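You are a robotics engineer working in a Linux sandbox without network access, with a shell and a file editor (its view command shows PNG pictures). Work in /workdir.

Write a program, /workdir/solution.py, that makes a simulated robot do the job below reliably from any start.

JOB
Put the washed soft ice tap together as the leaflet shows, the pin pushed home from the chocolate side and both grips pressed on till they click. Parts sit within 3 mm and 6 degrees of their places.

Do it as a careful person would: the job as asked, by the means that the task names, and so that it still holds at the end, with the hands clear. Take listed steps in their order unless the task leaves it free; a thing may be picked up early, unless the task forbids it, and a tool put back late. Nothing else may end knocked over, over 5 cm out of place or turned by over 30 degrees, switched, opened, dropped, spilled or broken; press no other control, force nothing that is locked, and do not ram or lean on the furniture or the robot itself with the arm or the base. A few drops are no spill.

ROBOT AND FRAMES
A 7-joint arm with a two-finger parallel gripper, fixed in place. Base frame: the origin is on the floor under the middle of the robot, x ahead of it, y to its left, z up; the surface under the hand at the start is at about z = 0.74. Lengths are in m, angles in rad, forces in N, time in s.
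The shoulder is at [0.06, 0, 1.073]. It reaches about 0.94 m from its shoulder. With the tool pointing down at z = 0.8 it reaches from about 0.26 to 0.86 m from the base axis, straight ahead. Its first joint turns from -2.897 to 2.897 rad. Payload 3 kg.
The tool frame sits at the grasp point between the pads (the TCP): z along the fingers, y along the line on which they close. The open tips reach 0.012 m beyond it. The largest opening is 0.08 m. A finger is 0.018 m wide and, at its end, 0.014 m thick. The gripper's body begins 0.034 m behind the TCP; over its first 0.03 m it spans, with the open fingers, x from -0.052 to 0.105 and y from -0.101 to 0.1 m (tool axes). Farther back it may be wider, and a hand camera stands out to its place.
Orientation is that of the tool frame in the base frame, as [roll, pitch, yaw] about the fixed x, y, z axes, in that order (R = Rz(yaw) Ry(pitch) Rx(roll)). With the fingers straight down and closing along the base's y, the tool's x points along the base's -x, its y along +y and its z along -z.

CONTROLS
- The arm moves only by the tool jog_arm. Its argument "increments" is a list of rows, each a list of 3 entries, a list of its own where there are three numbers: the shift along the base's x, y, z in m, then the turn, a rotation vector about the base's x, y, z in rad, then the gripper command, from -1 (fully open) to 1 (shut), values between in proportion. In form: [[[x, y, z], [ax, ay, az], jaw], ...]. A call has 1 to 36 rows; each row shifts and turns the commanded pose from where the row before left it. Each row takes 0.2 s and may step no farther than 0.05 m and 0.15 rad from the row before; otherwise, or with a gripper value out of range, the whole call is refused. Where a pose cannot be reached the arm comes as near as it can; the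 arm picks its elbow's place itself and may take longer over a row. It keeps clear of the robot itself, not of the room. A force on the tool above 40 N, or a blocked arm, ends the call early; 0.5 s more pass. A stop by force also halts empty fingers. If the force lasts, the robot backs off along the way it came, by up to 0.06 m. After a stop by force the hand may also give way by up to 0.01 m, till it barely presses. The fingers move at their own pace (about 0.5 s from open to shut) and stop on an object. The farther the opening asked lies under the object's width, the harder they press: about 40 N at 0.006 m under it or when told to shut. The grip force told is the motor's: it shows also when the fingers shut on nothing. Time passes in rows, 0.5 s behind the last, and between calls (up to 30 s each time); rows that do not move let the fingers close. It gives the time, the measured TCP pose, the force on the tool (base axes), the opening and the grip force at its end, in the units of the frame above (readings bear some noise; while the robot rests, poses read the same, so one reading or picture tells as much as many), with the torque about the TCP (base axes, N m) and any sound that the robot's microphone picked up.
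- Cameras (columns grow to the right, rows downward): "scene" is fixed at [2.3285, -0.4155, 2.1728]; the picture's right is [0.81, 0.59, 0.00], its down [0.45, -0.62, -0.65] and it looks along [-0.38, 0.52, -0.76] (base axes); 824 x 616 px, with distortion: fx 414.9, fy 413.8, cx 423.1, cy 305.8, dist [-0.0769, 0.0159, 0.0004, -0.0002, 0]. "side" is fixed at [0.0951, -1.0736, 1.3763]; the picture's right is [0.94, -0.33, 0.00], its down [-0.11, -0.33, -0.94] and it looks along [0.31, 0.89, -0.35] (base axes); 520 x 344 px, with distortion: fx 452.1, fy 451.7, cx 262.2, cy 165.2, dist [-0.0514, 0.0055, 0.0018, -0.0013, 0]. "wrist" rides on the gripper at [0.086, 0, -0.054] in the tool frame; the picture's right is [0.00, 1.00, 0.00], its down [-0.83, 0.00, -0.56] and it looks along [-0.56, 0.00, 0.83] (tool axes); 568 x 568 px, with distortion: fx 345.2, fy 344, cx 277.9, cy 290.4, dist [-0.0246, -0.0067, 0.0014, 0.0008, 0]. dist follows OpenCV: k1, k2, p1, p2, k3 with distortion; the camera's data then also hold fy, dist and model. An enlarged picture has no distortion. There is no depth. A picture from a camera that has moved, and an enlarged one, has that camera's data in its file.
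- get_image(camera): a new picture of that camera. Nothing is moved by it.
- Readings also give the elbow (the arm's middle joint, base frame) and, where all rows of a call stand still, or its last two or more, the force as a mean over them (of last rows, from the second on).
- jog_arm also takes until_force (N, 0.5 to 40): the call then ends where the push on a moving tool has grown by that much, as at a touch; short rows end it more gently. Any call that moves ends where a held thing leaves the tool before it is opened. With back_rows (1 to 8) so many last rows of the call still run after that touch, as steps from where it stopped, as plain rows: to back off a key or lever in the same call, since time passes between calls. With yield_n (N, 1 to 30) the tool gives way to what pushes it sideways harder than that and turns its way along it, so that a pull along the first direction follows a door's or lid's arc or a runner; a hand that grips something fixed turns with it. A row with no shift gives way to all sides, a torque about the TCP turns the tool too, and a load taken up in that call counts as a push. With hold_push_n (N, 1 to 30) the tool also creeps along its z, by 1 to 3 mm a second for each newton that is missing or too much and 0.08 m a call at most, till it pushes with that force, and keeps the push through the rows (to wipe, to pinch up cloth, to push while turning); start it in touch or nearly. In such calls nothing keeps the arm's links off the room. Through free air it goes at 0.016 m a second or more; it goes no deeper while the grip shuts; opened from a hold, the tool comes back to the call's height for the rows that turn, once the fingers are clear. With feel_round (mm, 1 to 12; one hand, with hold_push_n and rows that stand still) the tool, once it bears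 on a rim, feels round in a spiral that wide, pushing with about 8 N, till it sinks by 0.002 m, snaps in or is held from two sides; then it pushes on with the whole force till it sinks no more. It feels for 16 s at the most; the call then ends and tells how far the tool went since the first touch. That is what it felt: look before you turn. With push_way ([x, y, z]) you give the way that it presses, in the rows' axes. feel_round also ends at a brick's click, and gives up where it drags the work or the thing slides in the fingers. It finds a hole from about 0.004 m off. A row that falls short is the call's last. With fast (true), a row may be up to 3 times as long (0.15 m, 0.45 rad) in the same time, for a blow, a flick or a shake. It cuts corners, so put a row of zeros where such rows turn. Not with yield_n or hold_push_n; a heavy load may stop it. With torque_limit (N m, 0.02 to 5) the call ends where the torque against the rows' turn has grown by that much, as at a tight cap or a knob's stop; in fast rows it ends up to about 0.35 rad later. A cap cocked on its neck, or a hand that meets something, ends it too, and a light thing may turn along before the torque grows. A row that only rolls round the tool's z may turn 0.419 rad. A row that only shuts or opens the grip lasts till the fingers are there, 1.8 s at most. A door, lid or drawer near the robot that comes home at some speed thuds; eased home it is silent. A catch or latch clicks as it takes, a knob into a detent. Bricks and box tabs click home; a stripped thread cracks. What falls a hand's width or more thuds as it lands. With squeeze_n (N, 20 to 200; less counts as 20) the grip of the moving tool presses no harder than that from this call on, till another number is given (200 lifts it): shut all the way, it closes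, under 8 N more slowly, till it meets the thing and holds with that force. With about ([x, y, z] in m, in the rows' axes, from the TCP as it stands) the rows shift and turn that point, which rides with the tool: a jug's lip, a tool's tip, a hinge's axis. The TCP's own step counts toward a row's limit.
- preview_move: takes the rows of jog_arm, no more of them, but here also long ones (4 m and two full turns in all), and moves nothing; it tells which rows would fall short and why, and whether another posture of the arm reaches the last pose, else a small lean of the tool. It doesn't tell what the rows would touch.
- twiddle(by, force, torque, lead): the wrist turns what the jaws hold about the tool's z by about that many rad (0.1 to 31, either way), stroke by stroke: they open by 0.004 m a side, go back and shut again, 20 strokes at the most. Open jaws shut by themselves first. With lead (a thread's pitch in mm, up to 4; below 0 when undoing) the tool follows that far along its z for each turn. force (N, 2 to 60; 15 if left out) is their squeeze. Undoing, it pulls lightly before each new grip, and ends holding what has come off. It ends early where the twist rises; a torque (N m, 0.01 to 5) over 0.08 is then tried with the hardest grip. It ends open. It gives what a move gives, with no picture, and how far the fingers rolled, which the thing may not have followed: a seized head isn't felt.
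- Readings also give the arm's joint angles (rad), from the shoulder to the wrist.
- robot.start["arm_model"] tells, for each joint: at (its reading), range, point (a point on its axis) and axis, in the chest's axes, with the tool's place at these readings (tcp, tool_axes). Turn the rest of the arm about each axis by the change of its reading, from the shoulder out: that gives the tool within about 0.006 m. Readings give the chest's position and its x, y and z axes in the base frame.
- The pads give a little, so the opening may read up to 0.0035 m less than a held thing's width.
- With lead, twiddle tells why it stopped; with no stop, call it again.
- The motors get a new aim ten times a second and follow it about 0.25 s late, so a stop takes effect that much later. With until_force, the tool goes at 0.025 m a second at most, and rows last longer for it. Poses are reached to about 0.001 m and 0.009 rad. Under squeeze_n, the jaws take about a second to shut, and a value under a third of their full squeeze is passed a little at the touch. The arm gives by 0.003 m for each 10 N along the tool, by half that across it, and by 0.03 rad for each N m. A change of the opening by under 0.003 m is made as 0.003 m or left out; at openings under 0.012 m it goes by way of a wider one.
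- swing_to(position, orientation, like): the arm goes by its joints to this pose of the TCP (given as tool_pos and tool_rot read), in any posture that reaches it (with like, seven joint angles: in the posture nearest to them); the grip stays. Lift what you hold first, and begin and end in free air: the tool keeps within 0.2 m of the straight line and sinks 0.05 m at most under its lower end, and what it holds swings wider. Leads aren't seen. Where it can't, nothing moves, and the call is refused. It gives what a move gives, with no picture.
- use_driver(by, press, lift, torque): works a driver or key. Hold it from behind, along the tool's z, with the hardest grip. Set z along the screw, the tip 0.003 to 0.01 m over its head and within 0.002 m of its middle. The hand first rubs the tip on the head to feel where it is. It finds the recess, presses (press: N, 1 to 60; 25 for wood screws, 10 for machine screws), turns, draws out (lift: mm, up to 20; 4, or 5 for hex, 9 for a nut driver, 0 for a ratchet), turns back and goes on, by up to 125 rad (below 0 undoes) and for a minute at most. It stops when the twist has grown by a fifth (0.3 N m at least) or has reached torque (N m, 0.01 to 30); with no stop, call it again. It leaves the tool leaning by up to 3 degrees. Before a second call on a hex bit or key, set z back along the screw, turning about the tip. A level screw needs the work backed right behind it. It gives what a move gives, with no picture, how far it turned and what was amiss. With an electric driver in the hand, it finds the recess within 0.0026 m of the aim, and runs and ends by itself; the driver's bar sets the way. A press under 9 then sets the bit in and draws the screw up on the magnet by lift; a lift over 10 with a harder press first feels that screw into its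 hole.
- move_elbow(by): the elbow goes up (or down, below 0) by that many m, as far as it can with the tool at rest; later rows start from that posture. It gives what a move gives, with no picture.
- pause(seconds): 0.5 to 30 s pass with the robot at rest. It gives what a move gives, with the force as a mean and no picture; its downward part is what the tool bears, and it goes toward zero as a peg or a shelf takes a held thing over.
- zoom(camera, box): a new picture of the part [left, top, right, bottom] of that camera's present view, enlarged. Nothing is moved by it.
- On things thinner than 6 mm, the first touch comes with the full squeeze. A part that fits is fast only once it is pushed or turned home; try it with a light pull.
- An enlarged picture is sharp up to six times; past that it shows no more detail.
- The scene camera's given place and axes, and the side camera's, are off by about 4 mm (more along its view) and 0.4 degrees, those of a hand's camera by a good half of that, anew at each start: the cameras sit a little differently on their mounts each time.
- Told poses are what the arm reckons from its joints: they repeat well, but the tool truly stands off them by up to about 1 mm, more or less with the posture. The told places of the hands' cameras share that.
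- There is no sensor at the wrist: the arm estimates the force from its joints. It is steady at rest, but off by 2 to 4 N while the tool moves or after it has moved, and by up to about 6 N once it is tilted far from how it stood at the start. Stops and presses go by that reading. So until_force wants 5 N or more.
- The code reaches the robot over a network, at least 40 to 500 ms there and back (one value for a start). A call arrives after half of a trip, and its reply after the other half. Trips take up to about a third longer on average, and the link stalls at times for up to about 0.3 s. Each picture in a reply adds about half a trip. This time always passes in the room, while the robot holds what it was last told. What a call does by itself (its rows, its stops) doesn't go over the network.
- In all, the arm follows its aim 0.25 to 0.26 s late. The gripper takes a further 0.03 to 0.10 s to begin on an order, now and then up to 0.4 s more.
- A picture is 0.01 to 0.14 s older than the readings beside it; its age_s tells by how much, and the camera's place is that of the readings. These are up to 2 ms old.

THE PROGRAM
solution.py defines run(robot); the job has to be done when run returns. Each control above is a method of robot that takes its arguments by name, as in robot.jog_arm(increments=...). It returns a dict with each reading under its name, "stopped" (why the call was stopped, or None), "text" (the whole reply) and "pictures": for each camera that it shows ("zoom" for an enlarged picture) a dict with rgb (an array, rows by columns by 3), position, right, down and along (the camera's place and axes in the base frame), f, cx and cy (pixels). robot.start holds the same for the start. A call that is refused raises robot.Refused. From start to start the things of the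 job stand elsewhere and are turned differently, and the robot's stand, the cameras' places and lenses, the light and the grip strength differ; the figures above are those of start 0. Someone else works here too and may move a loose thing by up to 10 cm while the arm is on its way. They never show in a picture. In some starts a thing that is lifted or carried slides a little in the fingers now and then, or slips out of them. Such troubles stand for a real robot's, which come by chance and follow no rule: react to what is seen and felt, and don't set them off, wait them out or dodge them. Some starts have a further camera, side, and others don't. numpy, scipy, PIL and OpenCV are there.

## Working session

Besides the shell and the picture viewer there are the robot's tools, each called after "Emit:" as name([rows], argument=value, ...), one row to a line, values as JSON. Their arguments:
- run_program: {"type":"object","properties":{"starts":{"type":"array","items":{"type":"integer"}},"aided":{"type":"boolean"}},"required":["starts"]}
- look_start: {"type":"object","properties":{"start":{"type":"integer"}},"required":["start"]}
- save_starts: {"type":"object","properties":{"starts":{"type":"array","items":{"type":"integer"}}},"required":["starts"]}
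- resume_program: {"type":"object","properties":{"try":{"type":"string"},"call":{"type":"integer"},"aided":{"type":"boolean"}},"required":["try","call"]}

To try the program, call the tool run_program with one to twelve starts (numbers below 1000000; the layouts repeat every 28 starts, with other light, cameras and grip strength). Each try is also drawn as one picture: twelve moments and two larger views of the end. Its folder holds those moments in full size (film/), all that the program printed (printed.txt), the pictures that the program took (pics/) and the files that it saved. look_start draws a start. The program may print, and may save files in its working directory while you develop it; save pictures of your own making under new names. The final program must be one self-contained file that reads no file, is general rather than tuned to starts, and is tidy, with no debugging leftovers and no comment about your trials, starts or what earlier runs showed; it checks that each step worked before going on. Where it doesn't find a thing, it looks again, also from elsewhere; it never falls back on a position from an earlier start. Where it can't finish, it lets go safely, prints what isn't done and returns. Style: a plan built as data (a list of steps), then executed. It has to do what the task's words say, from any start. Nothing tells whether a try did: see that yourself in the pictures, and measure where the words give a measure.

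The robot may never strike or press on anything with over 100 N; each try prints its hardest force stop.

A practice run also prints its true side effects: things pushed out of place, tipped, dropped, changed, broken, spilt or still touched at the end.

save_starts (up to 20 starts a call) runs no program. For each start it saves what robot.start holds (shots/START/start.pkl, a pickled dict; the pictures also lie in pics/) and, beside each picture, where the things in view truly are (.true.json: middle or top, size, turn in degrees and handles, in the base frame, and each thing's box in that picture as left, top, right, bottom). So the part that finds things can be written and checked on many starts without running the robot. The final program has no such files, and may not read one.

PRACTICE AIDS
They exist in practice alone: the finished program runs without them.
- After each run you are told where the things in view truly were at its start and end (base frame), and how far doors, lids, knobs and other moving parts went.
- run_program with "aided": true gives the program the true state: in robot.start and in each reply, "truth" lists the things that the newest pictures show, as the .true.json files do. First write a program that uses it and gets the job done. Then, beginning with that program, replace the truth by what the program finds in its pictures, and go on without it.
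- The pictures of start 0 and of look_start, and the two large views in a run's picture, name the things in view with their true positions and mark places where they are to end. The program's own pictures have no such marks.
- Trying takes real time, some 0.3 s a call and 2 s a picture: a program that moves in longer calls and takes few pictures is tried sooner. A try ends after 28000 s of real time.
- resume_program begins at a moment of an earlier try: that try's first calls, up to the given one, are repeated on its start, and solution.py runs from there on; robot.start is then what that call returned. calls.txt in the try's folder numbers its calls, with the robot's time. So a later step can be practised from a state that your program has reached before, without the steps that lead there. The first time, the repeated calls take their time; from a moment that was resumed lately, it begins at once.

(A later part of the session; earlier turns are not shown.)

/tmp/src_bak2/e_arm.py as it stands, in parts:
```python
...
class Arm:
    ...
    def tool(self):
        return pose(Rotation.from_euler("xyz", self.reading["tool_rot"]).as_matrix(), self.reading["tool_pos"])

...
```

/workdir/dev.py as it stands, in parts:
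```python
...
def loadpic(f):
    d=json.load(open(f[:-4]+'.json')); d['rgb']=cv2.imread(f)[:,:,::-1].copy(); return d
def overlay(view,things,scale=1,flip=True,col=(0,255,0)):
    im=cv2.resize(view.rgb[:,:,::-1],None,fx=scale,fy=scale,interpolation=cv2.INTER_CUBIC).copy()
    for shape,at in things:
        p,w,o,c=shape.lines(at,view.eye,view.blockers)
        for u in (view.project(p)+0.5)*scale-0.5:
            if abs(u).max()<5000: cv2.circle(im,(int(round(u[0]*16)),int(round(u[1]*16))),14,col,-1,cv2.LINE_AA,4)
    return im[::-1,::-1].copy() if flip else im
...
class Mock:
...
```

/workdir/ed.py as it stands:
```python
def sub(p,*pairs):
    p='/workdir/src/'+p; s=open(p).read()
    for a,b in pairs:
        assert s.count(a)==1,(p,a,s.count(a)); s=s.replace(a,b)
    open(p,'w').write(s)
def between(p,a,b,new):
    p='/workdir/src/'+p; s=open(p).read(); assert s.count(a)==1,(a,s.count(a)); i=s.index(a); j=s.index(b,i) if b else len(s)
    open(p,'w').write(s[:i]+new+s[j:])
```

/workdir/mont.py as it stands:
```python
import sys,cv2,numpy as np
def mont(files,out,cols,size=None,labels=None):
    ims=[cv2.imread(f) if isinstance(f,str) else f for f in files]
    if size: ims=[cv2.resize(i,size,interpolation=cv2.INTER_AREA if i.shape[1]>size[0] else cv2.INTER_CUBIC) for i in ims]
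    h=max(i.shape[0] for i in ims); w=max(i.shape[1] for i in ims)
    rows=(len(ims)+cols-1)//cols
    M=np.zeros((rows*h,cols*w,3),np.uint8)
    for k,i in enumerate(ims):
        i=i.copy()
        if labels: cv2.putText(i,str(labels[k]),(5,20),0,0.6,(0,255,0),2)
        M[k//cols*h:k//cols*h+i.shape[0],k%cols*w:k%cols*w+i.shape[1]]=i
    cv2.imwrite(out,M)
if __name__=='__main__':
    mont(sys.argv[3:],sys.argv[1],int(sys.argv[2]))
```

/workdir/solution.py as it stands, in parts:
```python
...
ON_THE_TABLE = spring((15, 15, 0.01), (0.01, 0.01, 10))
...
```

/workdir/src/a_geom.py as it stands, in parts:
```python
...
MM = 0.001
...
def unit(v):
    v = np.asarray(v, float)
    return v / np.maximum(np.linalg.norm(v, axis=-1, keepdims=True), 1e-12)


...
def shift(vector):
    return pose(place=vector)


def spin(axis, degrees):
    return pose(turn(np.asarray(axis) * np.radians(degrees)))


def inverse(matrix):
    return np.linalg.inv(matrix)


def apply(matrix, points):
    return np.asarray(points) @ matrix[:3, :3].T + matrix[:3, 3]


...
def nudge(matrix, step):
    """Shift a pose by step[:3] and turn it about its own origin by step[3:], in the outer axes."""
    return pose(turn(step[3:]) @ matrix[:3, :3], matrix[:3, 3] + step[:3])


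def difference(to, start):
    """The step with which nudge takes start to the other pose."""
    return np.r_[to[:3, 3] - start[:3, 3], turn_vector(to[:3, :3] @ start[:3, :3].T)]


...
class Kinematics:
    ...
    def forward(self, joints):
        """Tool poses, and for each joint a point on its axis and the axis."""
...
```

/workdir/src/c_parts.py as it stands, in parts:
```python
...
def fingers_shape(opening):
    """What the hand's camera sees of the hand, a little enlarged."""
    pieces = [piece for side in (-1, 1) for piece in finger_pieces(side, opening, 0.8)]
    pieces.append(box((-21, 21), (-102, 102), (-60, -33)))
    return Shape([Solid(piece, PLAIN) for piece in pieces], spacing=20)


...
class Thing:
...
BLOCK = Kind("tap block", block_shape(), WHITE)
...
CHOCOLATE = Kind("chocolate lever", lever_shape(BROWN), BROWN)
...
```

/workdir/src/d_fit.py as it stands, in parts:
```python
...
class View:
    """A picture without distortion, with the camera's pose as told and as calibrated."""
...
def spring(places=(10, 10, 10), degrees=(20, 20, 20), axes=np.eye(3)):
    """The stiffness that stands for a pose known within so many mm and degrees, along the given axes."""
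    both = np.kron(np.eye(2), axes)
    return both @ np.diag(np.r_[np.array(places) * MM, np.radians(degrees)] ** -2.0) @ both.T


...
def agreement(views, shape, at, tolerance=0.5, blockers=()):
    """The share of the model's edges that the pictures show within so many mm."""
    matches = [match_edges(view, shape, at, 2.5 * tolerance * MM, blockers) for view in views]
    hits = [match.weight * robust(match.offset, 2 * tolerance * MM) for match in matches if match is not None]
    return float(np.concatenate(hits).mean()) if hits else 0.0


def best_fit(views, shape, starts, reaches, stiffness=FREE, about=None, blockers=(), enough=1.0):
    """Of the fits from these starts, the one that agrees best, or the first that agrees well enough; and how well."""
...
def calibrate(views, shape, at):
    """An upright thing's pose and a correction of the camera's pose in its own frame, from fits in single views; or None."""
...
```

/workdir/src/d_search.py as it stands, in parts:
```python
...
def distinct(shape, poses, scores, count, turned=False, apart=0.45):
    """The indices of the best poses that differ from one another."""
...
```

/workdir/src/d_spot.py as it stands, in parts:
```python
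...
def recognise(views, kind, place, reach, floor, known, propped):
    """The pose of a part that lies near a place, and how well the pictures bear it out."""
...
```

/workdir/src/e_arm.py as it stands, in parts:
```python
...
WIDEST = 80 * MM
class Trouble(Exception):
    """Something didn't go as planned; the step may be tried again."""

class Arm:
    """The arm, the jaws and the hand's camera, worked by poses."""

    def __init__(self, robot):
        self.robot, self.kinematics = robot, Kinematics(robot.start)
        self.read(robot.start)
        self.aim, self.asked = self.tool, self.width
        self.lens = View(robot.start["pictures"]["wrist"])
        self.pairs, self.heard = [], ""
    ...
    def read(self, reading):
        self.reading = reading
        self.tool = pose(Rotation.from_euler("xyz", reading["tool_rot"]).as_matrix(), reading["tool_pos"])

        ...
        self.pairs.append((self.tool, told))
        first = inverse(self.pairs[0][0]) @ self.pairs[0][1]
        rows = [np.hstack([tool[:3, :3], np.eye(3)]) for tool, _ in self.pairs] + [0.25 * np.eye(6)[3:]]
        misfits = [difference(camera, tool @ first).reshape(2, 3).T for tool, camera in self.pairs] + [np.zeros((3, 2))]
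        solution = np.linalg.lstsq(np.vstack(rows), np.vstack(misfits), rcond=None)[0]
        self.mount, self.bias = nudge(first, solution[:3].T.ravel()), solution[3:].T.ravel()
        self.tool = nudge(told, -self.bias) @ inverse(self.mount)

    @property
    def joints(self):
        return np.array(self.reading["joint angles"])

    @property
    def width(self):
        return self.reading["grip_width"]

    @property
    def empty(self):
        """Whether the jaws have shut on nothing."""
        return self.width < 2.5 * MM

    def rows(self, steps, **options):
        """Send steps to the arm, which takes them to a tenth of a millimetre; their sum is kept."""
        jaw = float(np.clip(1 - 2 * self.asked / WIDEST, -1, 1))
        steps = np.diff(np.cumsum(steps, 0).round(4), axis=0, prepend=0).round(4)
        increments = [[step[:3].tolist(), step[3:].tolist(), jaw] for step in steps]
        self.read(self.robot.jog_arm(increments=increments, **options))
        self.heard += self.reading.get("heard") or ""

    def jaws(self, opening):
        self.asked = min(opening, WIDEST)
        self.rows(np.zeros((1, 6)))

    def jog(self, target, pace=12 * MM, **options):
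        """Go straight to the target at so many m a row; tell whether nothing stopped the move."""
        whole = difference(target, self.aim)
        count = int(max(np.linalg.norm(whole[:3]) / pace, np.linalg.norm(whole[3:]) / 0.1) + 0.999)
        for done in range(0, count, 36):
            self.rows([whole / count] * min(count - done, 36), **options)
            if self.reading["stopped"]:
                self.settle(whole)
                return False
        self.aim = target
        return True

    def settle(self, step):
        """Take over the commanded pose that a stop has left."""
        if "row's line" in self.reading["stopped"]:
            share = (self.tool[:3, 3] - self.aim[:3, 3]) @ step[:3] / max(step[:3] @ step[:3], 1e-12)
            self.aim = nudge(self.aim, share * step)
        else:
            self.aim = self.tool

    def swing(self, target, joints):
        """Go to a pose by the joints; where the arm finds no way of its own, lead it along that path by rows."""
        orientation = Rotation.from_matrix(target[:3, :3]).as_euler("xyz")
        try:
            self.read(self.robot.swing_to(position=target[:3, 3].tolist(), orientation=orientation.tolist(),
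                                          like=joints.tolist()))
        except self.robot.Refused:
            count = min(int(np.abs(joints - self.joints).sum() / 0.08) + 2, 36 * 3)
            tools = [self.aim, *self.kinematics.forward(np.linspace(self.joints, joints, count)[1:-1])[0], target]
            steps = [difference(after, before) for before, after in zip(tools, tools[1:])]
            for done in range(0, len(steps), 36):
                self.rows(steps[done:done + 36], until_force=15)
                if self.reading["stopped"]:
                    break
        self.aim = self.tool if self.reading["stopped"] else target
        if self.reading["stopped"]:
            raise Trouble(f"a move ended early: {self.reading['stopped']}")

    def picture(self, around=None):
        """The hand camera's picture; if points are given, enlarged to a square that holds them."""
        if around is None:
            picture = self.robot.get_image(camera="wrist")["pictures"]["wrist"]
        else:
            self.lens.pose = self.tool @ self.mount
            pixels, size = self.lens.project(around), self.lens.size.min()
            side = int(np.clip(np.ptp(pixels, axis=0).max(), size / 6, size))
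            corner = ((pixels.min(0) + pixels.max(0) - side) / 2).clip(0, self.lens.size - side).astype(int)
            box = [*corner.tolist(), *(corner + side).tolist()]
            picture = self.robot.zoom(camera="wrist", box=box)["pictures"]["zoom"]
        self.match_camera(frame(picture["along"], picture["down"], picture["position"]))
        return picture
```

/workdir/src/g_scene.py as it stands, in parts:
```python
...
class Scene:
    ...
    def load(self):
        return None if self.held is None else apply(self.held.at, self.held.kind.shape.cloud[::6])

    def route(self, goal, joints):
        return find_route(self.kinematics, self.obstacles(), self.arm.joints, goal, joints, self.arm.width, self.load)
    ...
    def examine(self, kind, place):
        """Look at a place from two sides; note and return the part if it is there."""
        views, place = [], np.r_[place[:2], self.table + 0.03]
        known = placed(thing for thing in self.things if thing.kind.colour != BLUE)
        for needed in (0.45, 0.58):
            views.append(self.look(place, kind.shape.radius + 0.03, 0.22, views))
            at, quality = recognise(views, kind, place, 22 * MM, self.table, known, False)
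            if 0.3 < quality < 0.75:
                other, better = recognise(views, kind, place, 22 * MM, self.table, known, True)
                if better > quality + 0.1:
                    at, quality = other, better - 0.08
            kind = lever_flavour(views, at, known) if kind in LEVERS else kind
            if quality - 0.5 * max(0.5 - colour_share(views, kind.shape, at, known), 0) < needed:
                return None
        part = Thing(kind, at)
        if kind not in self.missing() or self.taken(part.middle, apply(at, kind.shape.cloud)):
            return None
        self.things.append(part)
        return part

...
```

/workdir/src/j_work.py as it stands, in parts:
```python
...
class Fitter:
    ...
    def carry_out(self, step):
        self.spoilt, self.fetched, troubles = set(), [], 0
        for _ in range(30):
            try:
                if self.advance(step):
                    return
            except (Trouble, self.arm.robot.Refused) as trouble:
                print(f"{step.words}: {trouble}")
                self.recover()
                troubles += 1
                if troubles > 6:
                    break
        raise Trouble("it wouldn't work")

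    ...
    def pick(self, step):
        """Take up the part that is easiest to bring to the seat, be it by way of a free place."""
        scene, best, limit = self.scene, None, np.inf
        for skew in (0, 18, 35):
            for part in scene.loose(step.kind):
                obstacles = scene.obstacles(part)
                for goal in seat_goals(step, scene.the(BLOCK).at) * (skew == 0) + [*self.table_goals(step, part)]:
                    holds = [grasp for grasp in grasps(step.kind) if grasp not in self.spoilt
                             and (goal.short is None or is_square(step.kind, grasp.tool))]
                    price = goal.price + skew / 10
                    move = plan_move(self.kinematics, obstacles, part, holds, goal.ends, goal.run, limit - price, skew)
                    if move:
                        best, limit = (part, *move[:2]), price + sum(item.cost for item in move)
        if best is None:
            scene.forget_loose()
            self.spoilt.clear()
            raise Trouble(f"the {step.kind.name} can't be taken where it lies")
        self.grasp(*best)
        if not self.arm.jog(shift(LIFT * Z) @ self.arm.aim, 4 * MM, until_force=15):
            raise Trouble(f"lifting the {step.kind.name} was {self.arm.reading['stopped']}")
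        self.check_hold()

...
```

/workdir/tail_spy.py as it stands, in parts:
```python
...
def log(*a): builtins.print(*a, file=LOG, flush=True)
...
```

```bash
cd /workdir && cat src/d_spot.py; grep -n -A12 "^EXAMINE chocolate lever \[455. 518" runs/025_start74/log.txt | head -14 | cut -c1-150; grep -n "zoom\|get_image" runs/025_start74/calls.txt | wc -l; sed -n 1,5p runs/025_start74/calls.txt | cut -c1-200
```

```text
# ---------------------------------------------------------------- searching pictures by outline

SLANTS = 8


@lru_cache(maxsize=None)
def resting_poses(kind, propped):
    """The ways a part can rest over the origin, on the table or on a board; or propped on something, anyhow."""
    yaws = [spin(Z, yaw) for yaw in np.arange(0, 360, 2.5 if kind is PIN else 15 if propped else 7.5)]
    levels = [0, BOARD_TOP]
    if propped:
        ways = [(spin(X, tilt) @ spin(Z, roll), yaws, [0]) for tilt in range(15, 180, 5 if kind is PIN else 15)
                for roll in np.arange(0, 359, 360 if kind.turned else 15 / np.sin(np.radians(tilt)))]
    elif kind is PIN:
        ways = [(spin(X, 90), yaws, [13]), (spin(X, 93), yaws, levels)]
    elif kind.turned:
        ways = [(np.eye(4), yaws[:1], levels), (spin(X, 180), yaws[:1], levels), (spin(X, 90), yaws, levels),
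                (spin(X, 100), yaws, [0]), (spin(X, 80), yaws, [0])]
        ways += [(spin(X, 151), yaws[::4], levels)] * (kind is GRIP)
    else:
        ways = [(face, yaws, levels) for face in (np.eye(4), spin(Y, 92), spin(Y, -92), spin(X, 94), spin(X, -121))]
        ways += [(spin(heading(prop), 12) @ spin(Y, side), yaws, [0])
                 for side in (90, -90) for prop in np.radians([0, 90, 180, 270])]
    poses = []
    for face, turns, heights in ways:
        face = face @ shift(-kind.shape.middle)
        lowest = apply(face, kind.shape.corners)[:, 2].min()
        poses += [shift((height * MM - lowest) * Z) @ yaw @ face for yaw in turns for height in heights]
    return np.array(poses)


@lru_cache(maxsize=None)
def outline_from(shape, sight):
    """Some evenly picked edge points and their ways, as they show from this side of a shape."""
    points, ways = shape.lines(np.eye(4), shape.middle + 0.3 * unit(sight))[:2]
    picks = np.linspace(0, len(points) - 1, 56).astype(int)
    return np.stack([points[picks], ways[picks]])


def edge_maps(view, scale):
    """For each slant, how strong an edge of that slant is near each pixel; scale is in pixels to the m."""
    stride = max(1, round(0.45 * MM * scale))
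    tones = view.tones(0.8 * stride)
    right, down = (np.roll(tones, -stride, axis) - np.roll(tones, stride, axis) for axis in (1, 0))
    xx, xy, yy = (np.sum(a * b, 2) for a, b in ((right, right), (right, down), (down, down)))
    strength, slant = ramp(np.sqrt(xx + yy), 0.04, 0.22) ** 0.7, np.arctan2(2 * xy, xx - yy) / 2
    reach = 2 * round(1.2 * MM * scale) + 1
    maps = []
    for k in range(SLANTS):
        fitting = (strength * ramp(np.abs(np.cos(slant - k * np.pi / SLANTS)), 0.87, 0.97)).astype(np.float32)
        fitting = cv2.GaussianBlur(cv2.dilate(fitting, np.ones((reach, reach))), (0, 0), 0.8 * MM * scale)
        maps.append(fitting - 0.5 * cv2.blur(fitting, (4 * reach, 4 * reach)))
    maps = np.array(maps)
    maps[:, [0, -1]] = maps[:, :, [0, -1]] = 0.15
    for shape, at in view.blockers:
        maps[:, view.cover(shape.solids, at, 0.5 * MM)] = 0.25
    return maps


def outline_search(views, maps, kind, places, count, propped=False):
    """The resting poses over these places, which lie near one another, whose outlines show best; and their scores."""
    centre = places.mean(0)
    poses, scores = shift(centre) @ resting_poses(kind, propped), 0
    for view, edges in zip(views, maps):
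        sights = unit(np.einsum("nji,nj->ni", poses[:, :3, :3], view.eye - poses[:, :3, 3]))
        lines = np.array([outline_from(kind.shape, tuple(sight)) for sight in np.rint(5 * sights).astype(int)])
        points, ways = (lines @ poses[:, None, :3, :3].transpose(0, 1, 3, 2)).transpose(1, 0, 2, 3)
        points = points + poses[:, None, :3, 3]
        along = view.project(points + MM * ways) - view.project(points)
        slants = np.rint(np.arctan2(along[..., 0], -along[..., 1]) / np.pi * SLANTS).astype(np.int32) % SLANTS
        seen = ((points - view.eye) @ view.pose[:3, :3]).astype(np.float32).transpose(2, 0, 1)
        moves = ((places - centre) @ view.pose[:3, :3]).astype(np.float32)
        layers, found = slants * np.int32(edges[0].size), []
        for move in moves:
            scale = np.float32(view.f) / np.maximum(seen[2] + move[2], 0.01)
            column, row = (((seen[k] + move[k]) * scale + np.float32(view.centre[k] + 0.5))
                           .clip(0, int(view.size[k]) - 1).astype(np.int32) for k in (0, 1))
            found.append(edges.ravel()[layers + row * np.int32(view.size[0]) + column].mean(1))
        scores = scores + np.array(found) / len(views)
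    best = np.argsort(-scores, axis=None)[:count]
    place, rest = np.unravel_index(best, scores.shape)
    poses = poses[rest]
    poses[:, :3, 3] += places[place] - centre
    return poses, scores[place, rest]


def grid(middle, reach, step):
    offsets = np.arange(-int(reach / step), int(reach / step) + 1) * step
    places = np.array(list(itertools.product(offsets, offsets, [0])))
    return middle + places[np.linalg.norm(places, axis=1) <= reach]


def recognise(views, kind, place, reach, floor, known, propped):
    """The pose of a part that lies near a place, and how well the pictures bear it out."""
    shape, place = kind.shape, np.r_[place[:2], floor]
    edges = [edge_maps(view, view.f / view.depth(place + 0.02 * Z)) for view in views]
    poses, scores = outline_search(views, edges, kind, grid(place, reach, 3 * MM), 1500, propped)
    scores = scores + 0.15 * colour_scores(views, [evidence(view, []) for view in views], shape, poses, place)
    poses = poses[distinct(shape, poses, scores, 10, kind.turned, 0.2)]
    stiffness = spring((4, 4, 4), (8, 8, 8)) if propped else spring((4, 4, 2), (4, 4, 8))
    return best_fit(views, shape, poses, (3, 2.2, 1.5, 1, 0.6), stiffness, blockers=known, enough=0.88)


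def skin_pixels(view, shape, at, known):
    """The rows and columns in which a shape's skin shows, and the colours that it should have there."""
    points, normals = apply(at, shape.dots[:, :3]), shape.dots[:, 3:6] @ at[:3, :3].T
    pixels = view.project(points)
    shows = view.contains(pixels) & (np.sum(normals * unit(view.eye - points), 1) > 0.35)
    shows &= shape.shown(at, view.eye, points, [*view.blockers, *known])
    return *pixels[shows, ::-1].round().astype(int).T, shape.dots[shows, 6].astype(int)


def colour_share(views, shape, at, known):
    """How much of a shape's skin has its own colour in the pictures."""
    shares = []
    for view in views:
        rows, columns, colours = skin_pixels(view, shape, at, known)
        shares += [*view.colours[colours, rows, columns]]
    return np.mean(shares) if shares else 0.0


def lever_flavour(views, at, known):
    """Which lever lies at this pose: the chocolate one is darker and redder than the table."""
    browns = []
    for view in views:
        rows, columns, _ = skin_pixels(view, VANILLA.shape, at, known)
        browns += [*(view.hues[0] - view.tint[0] - 0.3 * view.hues[2])[rows, columns]]
    return CHOCOLATE if browns and np.median(browns) > 0.3 else VANILLA


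def suggestions(views, kinds, places, known):
    """Rows of a score, a kind and a place where wide pictures seem to show such a part, best first."""
    probes = places + 15 * MM * Z
    shows, bare = [], np.zeros(len(places), bool)
    for view in views:
        ground = cv2.blur(np.maximum(view.colours[WOOD], view.colours[BLUE]), (9, 9))
        pixels = view.project(probes)
        shown = view.contains(pixels, 10)
        for shape, at in [*known, *view.blockers]:
            shown[shown] = ~shape.hides(at, view.eye, probes[shown])
        column, row = pixels[shown].astype(int).T
        bare[shown] |= cv2.erode(ground, np.ones((11, 11)))[row, column] > 0.6
        shows.append(shown)
    tiles = {}
    for place, shown in zip(places[~bare], np.transpose(shows)[~bare]):
        if shown.any():
            tiles.setdefault(tuple(place[:2] // 0.05), []).append((place, shown))
    edges = [edge_maps(view, view.f / (view.eye[2] - places[0, 2])) for view in views]
    colours, found = [evidence(view, []) for view in views], []
    for kind in dict.fromkeys(kinds):
        middles, scores = [np.zeros((0, 3))], [[]]
        for tile in tiles.values():
            members, shown = map(np.array, zip(*tile))
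            chosen = np.flatnonzero(shown.sum(0) >= 0.7 * shown.sum(0).max())
            seeing, their_edges, their_colours = ([items[k] for k in chosen] for items in (views, edges, colours))
            poses, outlines = outline_search(seeing, their_edges, kind, members, 40)
            tones = colour_scores(seeing, their_colours, kind.shape, poses, members[0])
            middles.append(apply_each(poses, kind.shape.middle[None])[:, 0])
            scores.append(outlines + 0.2 * np.minimum(tones, 0.6) - 0.03 * (len(chosen) == 1))
        middles, scores = np.vstack(middles), np.concatenate(scores)
        for _ in range(kinds.count(kind) + 2):
            if len(scores) and scores.max() > 0.3:
                found.append((scores.max(), kind, middles[scores.argmax()]))
                scores[np.linalg.norm((middles - found[-1][2])[:, :2], axis=1) < 22 * MM] = 0
    return sorted(found, key=lambda row: -row[0])
257:EXAMINE chocolate lever [455. 518. 773.] cpu77
258-   197 466s swing 0  p[476.1 568.6 930. ] F[-0.3 -2.8  1.5] w14.0 g0  
259-   198 468s swing 0  p[475.6 568.7 889.6] F[ 0.5 -1.7 -0.2] w14.0 g0  
260-  fit recognise q0.57 at[445.3 501.  755.3] tilt75 d[ 2.1 -4.5  2.5][-19.   -2.7  14.9] true[ 7.7 20.  19.7]
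261-  fit recognise q0.87 at[452.6 519.9 773.2] tilt75 d[3.4 2.4 1.2][-2.7  2.3  7.5] true[0.4 1.1 1.8]
262-   200 472s swing 0  p[505.4 496.5 890. ] F[ 0.2 -1.1 -0.7] w14.0 g0  
263-  fit recognise q0.52 at[447.6 524.  762.8] tilt94 d[-1.6  6.5 -0.5][-5.   3.8 10.2] true[ 5.4 -3.  12.2]
264-  fit recognise q0.57 at[454.8 521.9 773.7] tilt76 d[5.6 4.4 1.7][-4.1  4.4 11.9] true[-1.8 -0.9  1.3]
265-EXAMINE chocolate lever [455. 554. 757.] cpu82
266-   202 476s swing 0  p[483.7 553.6 898.2] F[-0.5 -2.7  1.2] w14.0 g0  
267-  fit recognise q0.43 at[473.9 543.9 750.5] tilt100 d[12.7 -9.6 -0.3][  2.2  -0.7 -10. ] true[-20.9 -22.9  24.5]
268-  fit recognise q0.57 at[455.8 533.  776.3] tilt30 d[ 3.6  0.5 -6.3][  5.4  12.5 -18.5] true[ -2.8 -12.   -1.3]
269-   204 483s swing 0  p[428.5 542.9 898.4] F[ 0.  -2.   0.6] w14.0 g0  
--
229
1 1.1 s jog_arm
2 3.7 s swing_to
3 3.9 s get_image
4 7.4 s swing_to
5 7.6 s get_image
```

```bash
cd /workdir && cat >> dev.py <<'E'
def callpic(d,call):
    L=[l.split() for l in open(d+'/calls.txt')]; P=[int(l[0]) for l in L if l[-1] in('zoom','get_image')]
    F=[f for f in sorted(glob.glob(d+'/pics/*.png'),key=lambda f:int(os.path.basename(f).split('_')[0])) if not os.path.basename(f).startswith('000')]
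    return F[P.index(call)]
E
cat > t44.py <<'E'
from dev import *
d='runs/025_start74'
vs=[View(loadpic(callpic(d,c)),(0.18,0.3)) for c in (199,201)]
mount=Arm(Mock(0)).mount
for v in vs: v.blockers=[(fingers_shape(0.014),v.told@inverse(mount))]
at,q=recognise(vs[:1],CHOCOLATE,np.array([.455,.518,.77]),22*MM,.739,[],True); print(q,apply(at,CHOCOLATE.shape.middle)*1000)
at2,q=recognise(vs,CHOCOLATE,np.array([.455,.518,.77]),22*MM,.739,[],True); print(q)
at3,q=best_fit(vs,CHOCOLATE.shape,[at],(3,2.2,1.5,1,0.6),spring((8,8,8),(8,8,8))); print(q)
print([agreement([v],CHOCOLATE.shape,at3) for v in vs])
mont([overlay(v,[(CHOCOLATE.shape,a)],1,False) for a in (at,at2,at3) for v in vs],'/tmp/m.png',3,(568,568))
E
python3 t44.py
```

```text
0.8646874912634693 [449.56 518.79 774.12]
0.4810002146540349
0.6090590617905536
[0.8359207140475324, 0.3265878680332565]
```

View /tmp/m.png

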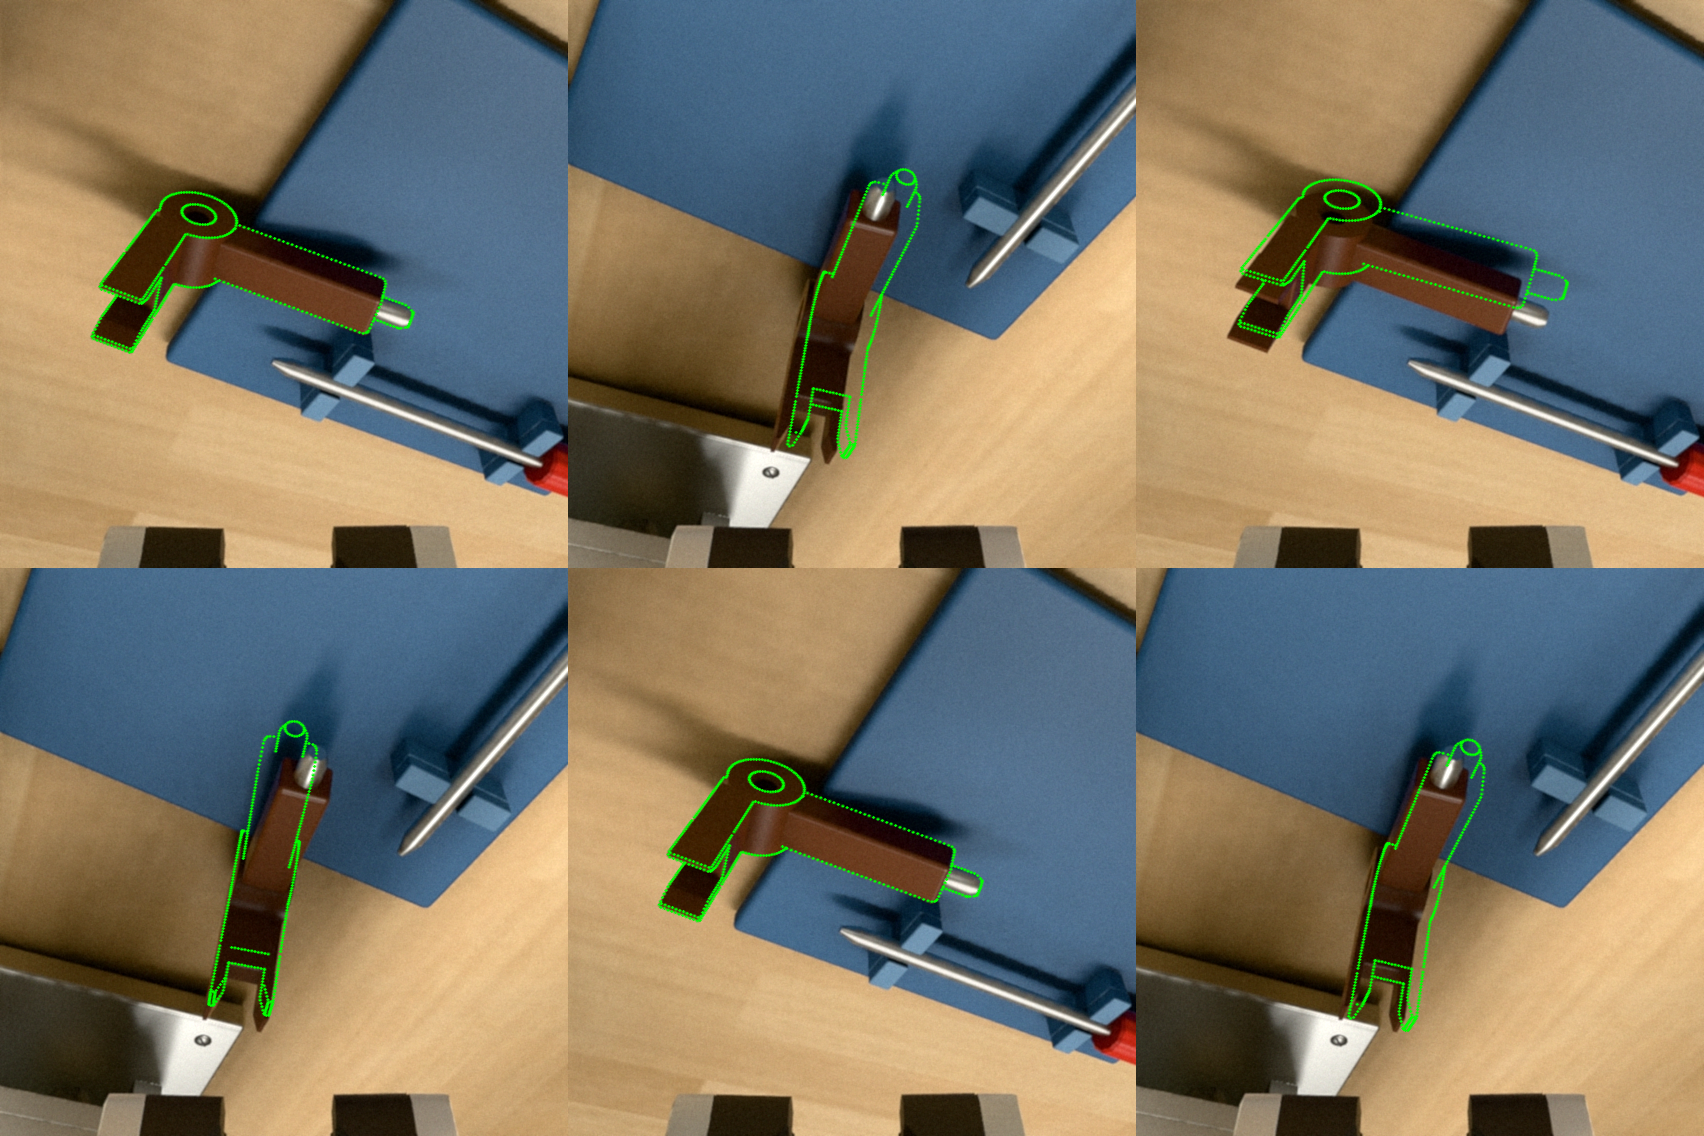

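```bash
cd /workdir && python3 - <<'E'
from ed import *
sub('d_spot.py',
('''def recognise(views, kind, place, reach, floor, known, propped):
    """The pose of a part that lies near a place, and how well the pictures bear it out."""''',
'''def recognise(views, kind, place, reach, floor, known, propped, guesses=()):
    """The pose of a part that lies near a place, be it one of the guesses, and how well the pictures bear it out."""'''),
("    poses = poses[distinct(shape, poses, scores, 10, kind.turned, 0.2)]\n","    poses = [*guesses, *poses[distinct(shape, poses, scores, 10, kind.turned, 0.2)]]\n"))
sub('g_scene.py',
("        views, place = [], np.r_[place[:2], self.table + 0.03]","        views, guesses, place = [], [], np.r_[place[:2], self.table + 0.03]"),
("self.table, known, True)\n","self.table, known, True, guesses)\n"),
("""                return None
        part = Thing(kind, at)""","""                return None
            guesses = [shift(far * MM * unit(place - views[0].eye)) @ at for far in (0, -4, 4, -8, 8, -12, 12)]
        part = Thing(kind, at)"""))
E
cat > t44.py <<'E'
from dev import *
d='runs/025_start74'
mount=Arm(Mock(0)).mount
def V(c):
    v=View(loadpic(callpic(d,c)),(0.18,0.3)); v.blockers=[(fingers_shape(0.014),v.told@inverse(mount))]; return v
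L=[l.split() for l in open(d+'/calls.txt')]; Z_=[int(l[0]) for l in L if l[-1]=='zoom' and int(l[0])<197][-5:]; print(Z_)
bv=[V(c) for c in Z_]
B,q=best_fit(bv,BLOCK.shape,[shift((.3554,.6738,.739))@spin(Z,y) for y in range(0,360,10)],(9,6,4,2.5),ON_THE_TABLE); print(q)
B,corr=calibrate(bv,BLOCK.shape,B); print(B[:3,3],corr[:3,3]*1000)
vs=[V(c) for c in (199,201)]
for v in vs: v.pose=v.told@corr
place=np.array([.455,.518,.77])
at,q=recognise(vs[:1],CHOCOLATE,place,22*MM,B[2,3],[],True); print(q,apply(at,CHOCOLATE.shape.middle)*1000)
at2,q=recognise(vs,CHOCOLATE,place,22*MM,B[2,3],[],True); print(q)
g=[shift(far * MM * unit(place - vs[0].eye)) @ at for far in (0, -4, 4, -8, 8, -12, 12)]
at3,q=recognise(vs,CHOCOLATE,place,22*MM,B[2,3],[],True,g); print(q,apply(at3,CHOCOLATE.shape.middle)*1000)
print([agreement([v],CHOCOLATE.shape,at3) for v in vs])
mont([overlay(v,[(CHOCOLATE.shape,a)],1,False) for a in (at,at3) for v in vs],'/tmp/m.png',4,(450,450))
E
python3 t44.py
```

```text
[188, 190, 192, 194, 196]
0.526341781159482
[0.35 0.67 0.74] [ 0.96 -2.82 -1.55]
0.8688122148944706 [452.01 521.12 773.46]
0.5573926001386776
0.8107888054781137 [452.33 521.64 774.15]
[0.8593583592157603, 0.7488591452682202]
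```

View /tmp/m.png

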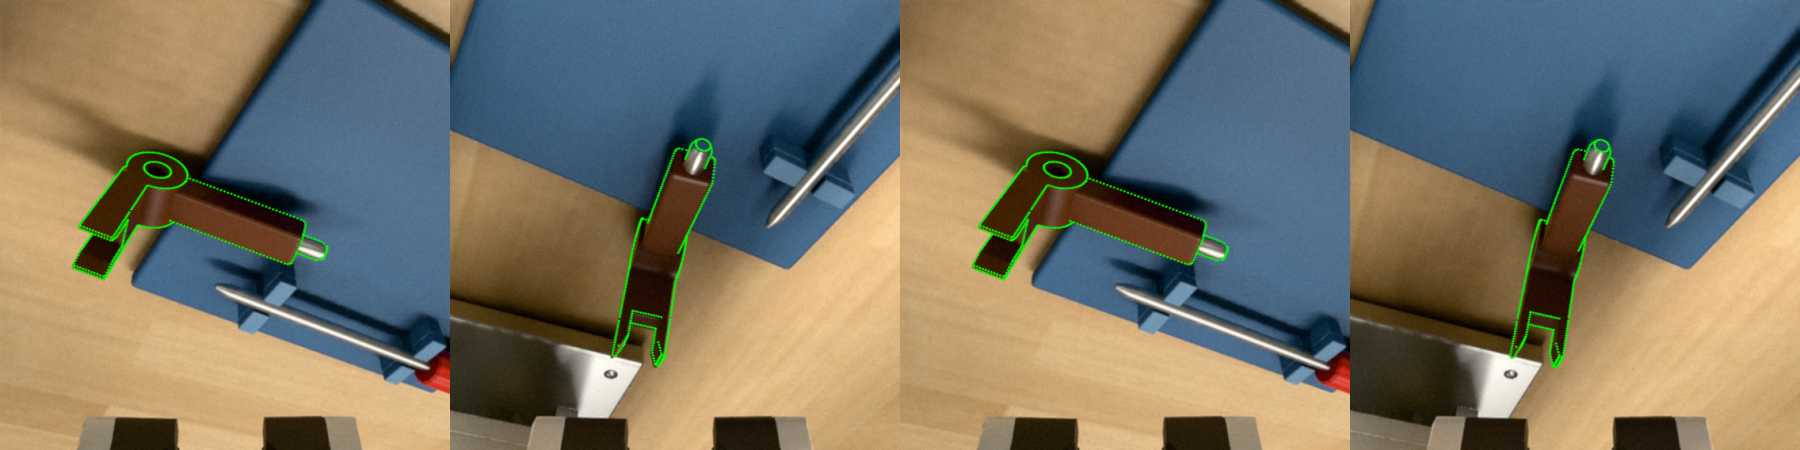

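```bash
cd /workdir && grep -h "out of reach" runs/02*/log.txt | cut -c1-600 | head -5; grep -c "out of reach" runs/02[2-5]*/log.txt | grep -v ":0"; echo; grep -c "REFUSED" runs/02[3-5]*/log.txt | grep -v ":0" | tr '\n' ' '; grep -h -o "{'[a-z ,]*':" runs/02*/log.txt | sort | uniq -c; grep -h -o "stopped in row [0-9]*:.*" runs/02*/log.txt | sed 's/[0-9.]\+/N/g' | cut -c1-200| sort | uniq -c
```

```text
   302 598s jog_a 3  p[285.5 826.9 852. ] F[-0.5 -0.4  2.8] w16.7 g40  {'out of reach, approached as far as the arm can': 'row 2 (row 2: the arm is stretched; short by 0.004 m and 0.0 rad)'}
   36 91s jog_a 36 {'until_force': 15} p[-87.1 340.8 956.4] F[ 0.7 -0.4  0.3] w13.7 g0  {'out of reach, approached as far as the arm can': "row 6 (row 6: the arm would meet the robot's body; short by 0.001 m and 0.052 rad)"}
   37 93s jog_a 20 {'until_force': 15} p[-86.  339.6 956.4] F[ 0.3 -0.1  1.1] w13.7 g0  {'out of reach, approached as far as the arm can': "row 3 (row 3: the arm would meet the robot's body; short by 0.001 m and 0.052 rad)"}
   97 275s jog_a 36 {'until_force': 15} p[-121.6  315.7  956.4] F[0.6 0.  0.4] w13.7 g0  {'out of reach, approached as far as the arm can': "row 19 (row 19: the arm would meet the robot's body; short by 0.003 m and 0.052 rad)"}
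   98 278s jog_a 31 {'until_force': 15} p[-127.4  311.4  956.7] F[ 0.1 -0.5 -1. ] w13.7 g0  {'out of reach, approached as far as the arm can': "row 4 (row 4: the arm would meet the robot's body; short by 0.002 m and 0.052 rad)"}
runs/025_start71/log.txt:7

runs/023_start33/log.txt:1 runs/023_start40/log.txt:1 runs/024_start45/log.txt:1 runs/024_start47/log.txt:1 runs/024_start51/log.txt:1 runs/025_start58/log.txt:1 runs/025_start69/log.txt:1 runs/025_start71/log.txt:16 runs/025_start74/log.txt:1      82 {'heard':
      8 {'out of reach, approached as far as the arm can':
     12 {'seconds':
     83 stopped in row N: the force on the tool changed by as much as was asked; the commanded pose now lies on the row's line, as far along as the tool got {'stopped in row N': "the force on the tool changed
      6 stopped in row N: the held thing left the tool; the commanded pose is now the measured one
      2 stopped in row N: the held thing left the tool; the commanded pose is now the measured one {'heard': 'thud', 'stopped in row N': 'the held thing left the tool; the commanded pose is now the measured o
      7 stopped in row N: the held thing left the tool; the commanded pose is now the measured one {'stopped in row N': 'the held thing left the tool; the commanded pose is now the measured one'}
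```

```bash
cd /workdir && python3 - <<'E'
from ed import *
between('e_arm.py','    def rows(self, steps','    def picture(self','''    @property
    def stopped(self):
        """Why the last move ended early, if it did."""
        return self.reading["stopped"] or next((key for key in self.reading if key.startswith("out of reach")), None)

    def ask(self, control, **arguments):
        try:
            return control(**arguments)
        except self.robot.Refused as refusal:
            raise Trouble(f"the robot refused: {refusal}") from refusal

    def rows(self, steps, **options):
        """Send steps to the arm, which takes them to a tenth of a millimetre; tell whether it made them all."""
        jaw = float(np.clip(1 - 2 * self.asked / WIDEST, -1, 1))
        steps = np.diff(np.cumsum(steps, 0).round(4), axis=0, prepend=0).round(4)
        increments = [[step[:3].tolist(), step[3:].tolist(), jaw] for step in steps]
        for done in range(0, len(steps), 36):
            self.read(self.ask(self.robot.jog_arm, increments=increments[done:done + 36], **options))
            self.heard += self.reading.get("heard") or ""
            if self.stopped:
                return False
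        return True

    def jaws(self, opening):
        self.asked = min(opening, WIDEST)
        self.rows(np.zeros((1, 6)))

    def jog(self, target, pace=12 * MM, **options):
        """Go straight to the target at so many m a row; tell whether nothing stopped the move."""
        whole = difference(target, self.aim)
        if self.rows(cut_up(whole, pace), **options):
            self.aim = target
            return True
        if "row's line" in self.stopped:
            share = (self.tool[:3, 3] - self.aim[:3, 3]) @ whole[:3] / max(whole[:3] @ whole[:3], 1e-12)
            self.aim = nudge(self.aim, share * whole)
        else:
            self.aim = self.tool
        return False

    def swing(self, target, joints):
        """Go to a pose by the joints; where the arm finds no way of its own, lead it along that path by rows."""
        try:
            self.read(self.ask(self.robot.swing_to, position=target[:3, 3].tolist(), like=joints.tolist(),
                               orientation=Rotation.from_matrix(target[:3, :3]).as_euler("xyz").tolist()))
        except Trouble:
            count = int(np.abs(joints - self.joints).sum() / 0.08) + 2
            tools = [self.aim, *self.kinematics.forward(np.linspace(self.joints, joints, count)[1:-1])[0], target]
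            steps = [cut_up(difference(after, before), 40 * MM) for before, after in zip(tools, tools[1:])]
            self.rows(np.vstack(steps), until_force=15)
        self.aim = self.tool if self.stopped else target
        if self.stopped:
            raise Trouble(f"a move ended early: {self.stopped}")

''')
sub('e_arm.py',
('''class Arm:''','''def cut_up(move, pace):
    """A shift and turn as equal steps of so many m at most."""
    count = int(max(np.linalg.norm(move[:3]) / pace, np.linalg.norm(move[3:]) / 0.1) + 0.999)
    return np.tile(move / max(count, 1), (count, 1))


class Arm:'''),
('self.robot.get_image(camera="wrist")','self.ask(self.robot.get_image, camera="wrist")'),
('self.robot.zoom(camera="wrist", box=box)','self.ask(self.robot.zoom, camera="wrist", box=box)'))
sub('j_work.py',("{self.arm.reading['stopped']}","{self.arm.stopped}"),("except (Trouble, self.arm.robot.Refused) as trouble:","except (Trouble, ValueError, IndexError) as trouble:"))
sub('d_spot.py',("""    return best_fit(views, shape, poses, (3, 2.2, 1.5, 1, 0.6), stiffness, blockers=known, enough=0.88)""",
"""    at, quality = best_fit(views, shape, poses, (3, 2.2, 1.5, 1, 0.6), stiffness, blockers=known, enough=0.88)
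    if propped:
        again = best_fit(views, shape, [at], (4, 3, 2.2, 1.5, 1, 0.6), stiffness, blockers=known)
        return again if again[1] > quality else (at, quality)
    return at, quality"""))
E
grep -n "stopped" src/*.py | cut -c1-140
python3 - <<'E'
import re,glob
import numpy as np
for s in (55,53,58):
    last=None; ctx=''
    print('==',s)
    for l in open(f'/workdir/runs/025_start{s}/log.txt'):
        if l[0].isupper(): ctx=l.strip()[:60]
        m=re.search(r'check_block q(\S+) at\[(.*?)\].* d\[(.*?)\]\[(.*?)\]',l)
        if m:
            d=np.array(m[3].split(),float); r=np.array(m[4].split(),float)
            if np.abs(d).max()>1.2 or np.abs(r).max()>0.7: print(ctx,'|',l.strip()[:120])
        m=re.search(r' F\[(.*?)\]',l)
        if m and np.linalg.norm(np.array(m[1].split(),float))>9: print('    ',ctx,'|',l.strip()[:130])
E
```

```text
src/e_arm.py:57:    def stopped(self):
src/e_arm.py:59:        return self.reading["stopped"] or next((key for key in self.reading if key.startswith("out of reach")), None)
src/e_arm.py:75:            if self.stopped:
src/e_arm.py:84:        """Go straight to the target at so many m a row; tell whether nothing stopped the move."""
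src/e_arm.py:89:        if "row's line" in self.stopped:
src/e_arm.py:106:        self.aim = self.tool if self.stopped else target
src/e_arm.py:107:        if self.stopped:
src/e_arm.py:108:            raise Trouble(f"a move ended early: {self.stopped}")
src/j_work.py:199:            raise Trouble(f"lifting the {step.kind.name} was {self.arm.stopped}")
== 55
     GRASP grasp z[-0.87  0.   -0.5 ] p[10.  0. 53.] c0.8 reach z | 131 355s jog_a 12 {'until_force': 15} p[545.9 212.  799.2] F[ -0.5  -0.6 -10.5] w11.6 g34
INSERT slide the chocolate lever onto its valve 0.0 0.022 cp | fit check_block q0.54 at[614.5 324.8 800.2] tilt0 d[-4.2  1.4  0.1][-0.  -0.  -0.5] true[-0.5  0.2 -0.2]
IS_HOME slide the chocolate lever onto its valve cpu57 | fit check_block q0.92 at[614.4 324.1 800.1] tilt0 d[-0.1 -0.7 -0.1][-0. -0. -3.] true[-0.4  0.9 -0.1]
     PRESS press a grip onto the vanilla lever 0.0 cpu61 | 219 575s jog_a 24 {'until_force': 32} p[585.6 344.5 925.4] F[-3.6 -0.1 19.5] w23.6 g33  {'heard': 'snap'}
     PRESS press a grip onto the chocolate lever 0.0 cpu63 | 241 619s jog_a 24 {'until_force': 32} p[607.6 289.6 929. ] F[-2.7 -3.  19.8] w23.5 g34  {'heard': 'snap'}
== 53
     PRESS drop a valve into the chocolate bore 0.0 cpu43 | 84 188s jog_a 22 {'until_force': 10} p[298.7 586.4 864.6] F[-0.7  1.2  9.1] w22.7 g29
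     PRESS press a grip onto the vanilla lever 0.0 cpu50 | 173 378s jog_a 24 {'until_force': 32} p[338.6 645.1 921.8] F[-0.2  0.  19.8] w23.4 g29  {'heard': 'snap'}
INSERT press a grip onto the chocolate lever 0.0 0.032 cpu52 | fit check_block q0.88 at[320.9 615.8 799.3] tilt0 d[0.7 2.5 0. ][0.  0.  0.2] true[1.1 0.2 0.7]
     PRESS press a grip onto the chocolate lever 0.0 cpu52 | 193 418s jog_a 24 {'until_force': 32} p[289.6 626.8 926.7] F[-1.9  0.1 20.7] w23.4 g28  {'heard': 'snap'}
== 58
     PRESS press a grip onto the vanilla lever 0.0 cpu88 | 262 693s jog_a 24 {'until_force': 32} p[423.4 594.5 925.5] F[-3.4 -2.8 15.6] w23.7 g26  {'heard': 'snap'}
     PRESS press a grip onto the chocolate lever 0.0 cpu89 | 282 736s jog_a 24 {'until_force': 32} p[476.4 616.7 928.2] F[-1.2 -0.8 14. ] w23.7 g28  {'heard': 'snap'}
```

```bash
cd /workdir && sed -n '/^   173 /,/^   193 /p' runs/025_start53/log.txt | cut -c1-150; grep -h -o "check_block q[0-9.]*" runs/02[3-5]*/log.txt | cut -c14-16 | sort | uniq -c; grep -h "check_block q0.[3-6]" runs/02[3-5]*/log.txt | cut -c1-140
```

```text
   173 378s jog_a 24 {'until_force': 32} p[338.6 645.1 921.8] F[-0.2  0.  19.8] w23.4 g29  {'heard': 'snap'}
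   174 379s jog_a 1  p[338.2 643.9 922.1] F[0.1 2.2 4.7] w23.4 g28  
  press -> 1.4
   175 380s jog_a 1  p[337.8 643.6 921.2] F[-0.4  1.6  0.9] w32.5 g0  
   176 383s jog_a 9  p[337.6 643.5 966.6] F[0.  1.8 2.6] w32.5 g0  
IS_HOME press a grip onto the vanilla lever cpu50
   177 384s swing 0  p[ 357.7  643.8 1031. ] F[0.5 0.9 0.8] w32.5 g0  
  fit check_block q0.88 at[320.3 613.3 799.3] tilt0 d[ 0.1 -0.2 -0.1][ 0. -0.  0.] true[-0.3  0.7  0.7]
  fit is_home q0.92 at[338.6 642.7 920. ] tilt1 d[-0.1 -0.7  0.2][-0.1 -0.6  0.1] true[-0.6  0.3 -0. ]
  is_home -> True
PICK press a grip onto the chocolate lever cpu50
GRASP grasp z[ 0.5   0.   -0.87] p[-2.  0. 21.] c0.1 reach z[ 0.38  0.31 -0.87] c0.5 o40 cpu51
   179 386s jog_a 1  p[ 357.3  643.8 1031.3] F[0.1 1.3 1.5] w40.6 g0  
   180 391s swing 0  p[136.9 812.3 827.4] F[-0.8  0.1  2.6] w40.6 g0  
  fit grasp q0.93 at[162.5 833.1 763.9] tilt1 d[-0.9 -0.3  0.7][ 0.2  0.4 -0.1] true[0.5 0.9 0.1]
   182 393s jog_a 9 {'until_force': 10} p[150.3 822.3 797.8] F[-1.3 -1.1  2. ] w40.6 g0  
   183 398s jog_a 20 {'until_force': 8} p[160.9 832.3 771.3] F[-0.5  0.6  0.9] w40.6 g0  
   184 399s jog_a 1  p[160.8 832.3 771.4] F[-0.4  0.6  1. ] w23.4 g28  
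   185 402s jog_a 12 {'until_force': 15} p[160.7 831.8 816.1] F[-1.   0.8  0.9] w23.4 g28  
  fit check_hold q0.96 at[161.8 832.8 809. ] tilt1 d[-0.2 -0.1  0.4][-0. -0.  0.] true[ 1.2  1.2 -0. ]
  fit check_hold q0.95 at[161.7 832.7 809.1] tilt1 d[-0.4 -0.2  0.4][-0. -0.  0.] true[ 1.3  1.3 -0.1]
PUT press a grip onto the chocolate lever cpu51
   187 404s swing 0  p[159.9 831.2 854.2] F[-0.2 -0.5  1. ] w23.4 g28  
   188 409s swing 0  p[ 288.3  623.  1000.5] F[0.6 0.9 1.4] w23.4 g28  
   189 410s swing 0  p[288.4 622.9 961.2] F[-0.6 -0.3  0.1] w23.4 g28  
  fit check_hold q0.78 at[287.  623.  953.7] tilt0 d[ 0.2 -0.2 -0.4][0.  0.3 0. ] true[-1.   1.   0.3]
  fit check_hold q0.82 at[287.1 622.9 953.7] tilt0 d[ 0.3 -0.2 -0.4][0.  0.4 0. ] true[-1.1  1.1  0.3]
INSERT press a grip onto the chocolate lever 0.0 0.032 cpu52
  fit check_block q0.88 at[320.9 615.8 799.3] tilt0 d[0.7 2.5 0. ][0.  0.  0.2] true[1.1 0.2 0.7]
   192 412s jog_a 7 {'until_force': 10} p[288.3 625.4 941.3] F[-0.8  0.2  1.5] w23.4 g28  
  miss -> [0. 0. 0.]
PRESS press a grip onto the chocolate lever 0.0 cpu52
   193 418s jog_a 24 {'until_force': 32} p[289.6 626.8 926.7] F[-1.9  0.1 20.7] w23.4 g28  {'heard': 'snap'}
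      2 0.0
      1 0.1
      1 0.2
      1 0.5
      1 0.6
     28 0.7
    235 0.8
    242 0.9
  fit check_block q0.54 at[614.5 324.8 800.2] tilt0 d[-4.2  1.4  0.1][-0.  -0.  -0.5] true[-0.5  0.2 -0.2]
  fit check_block q0.63 at[356.  673.8 798.4] tilt0 d[ 0.6  0.2 -0. ][-0.   0.  -0.2] true[-1.   0.2  1.6]
```

```bash
cd /workdir && for s in 56 58 67 69; do echo == $s; grep -v "^   [0-9]" runs/025_start$s/log.txt | grep -B2 "^TROUBLE" | grep -v "^--" | cut -c1-150; done
```

```text
== 56
GRASP grasp z[1. 0. 0.] p[-4.  0. 17.] c0.3 reach z[-0.   -0.02 -1.  ] c0.2 o40 cpu49
  fit grasp q0.06 at[600.7 273.1 752.9] tilt89 d[-0.   0.4 -0. ][-0. -0. -0.] true[-64.7 -36.1  -0.9]
TROUBLE in grasp: the grip is no longer where it was
TROUBLE in pick: the grip is no longer where it was
GRASP grasp z[-0.5   0.    0.87] p[4. 0. 6.] c0.6 reach z[-0.16  0.48 -0.86] c0.2 o40 cpu78
  fit grasp q0.96 at[470.8 370.7 755. ] tilt180 d[ 0.7 -1.6 -0.1][-0.4  0.4  0. ] true[-0.8  1.3 -1. ]
TROUBLE in pick: lifting the grip was stopped in row 9: the held thing left the tool; the commanded pose is now the measured one
== 58
GRASP grasp z[0.97 0.   0.26] p[-7.  0. 12.] c1.3 reach z[-0.18  0.19 -0.97] c0.1 o40 cpu47
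  fit grasp q0.02 at[147.8 822.7 752.1] tilt90 d[0.1 0.1 0. ][-0. -0.  0.] true[19.2 60.3 -0.1]
TROUBLE in grasp: the valve is no longer where it was
TROUBLE in pick: the valve is no longer where it was
== 67
GRASP grasp z[ 0.71  0.   -0.71] p[-5.  0. 22.] c0.3 reach z[-0.69  0.03 -0.73] c0.6 o40 cpu105
  fit grasp q0.00 at[206.9 460.2 752.4] tilt88 d[0. 0. 0.][0. 0. 0.] true[70.1 72.8 -0.4]
TROUBLE in grasp: the grip is no longer where it was
TROUBLE in pick: the grip is no longer where it was
== 69
GRASP grasp z[ 0.71  0.   -0.71] p[-8.  0. 55.] c0.7 reach z[-0.15  0.72 -0.68] c0.9 o28 cpu59
  fit grasp q0.01 at[356.7 438.5 748.8] tilt92 d[ 0.1 -0.1 -0. ][0. 0. 0.] true[-15.7 -90.5  -0.8]
TROUBLE in grasp: the chocolate lever is no longer where it was
TROUBLE in pick: the chocolate lever is no longer where it was
```

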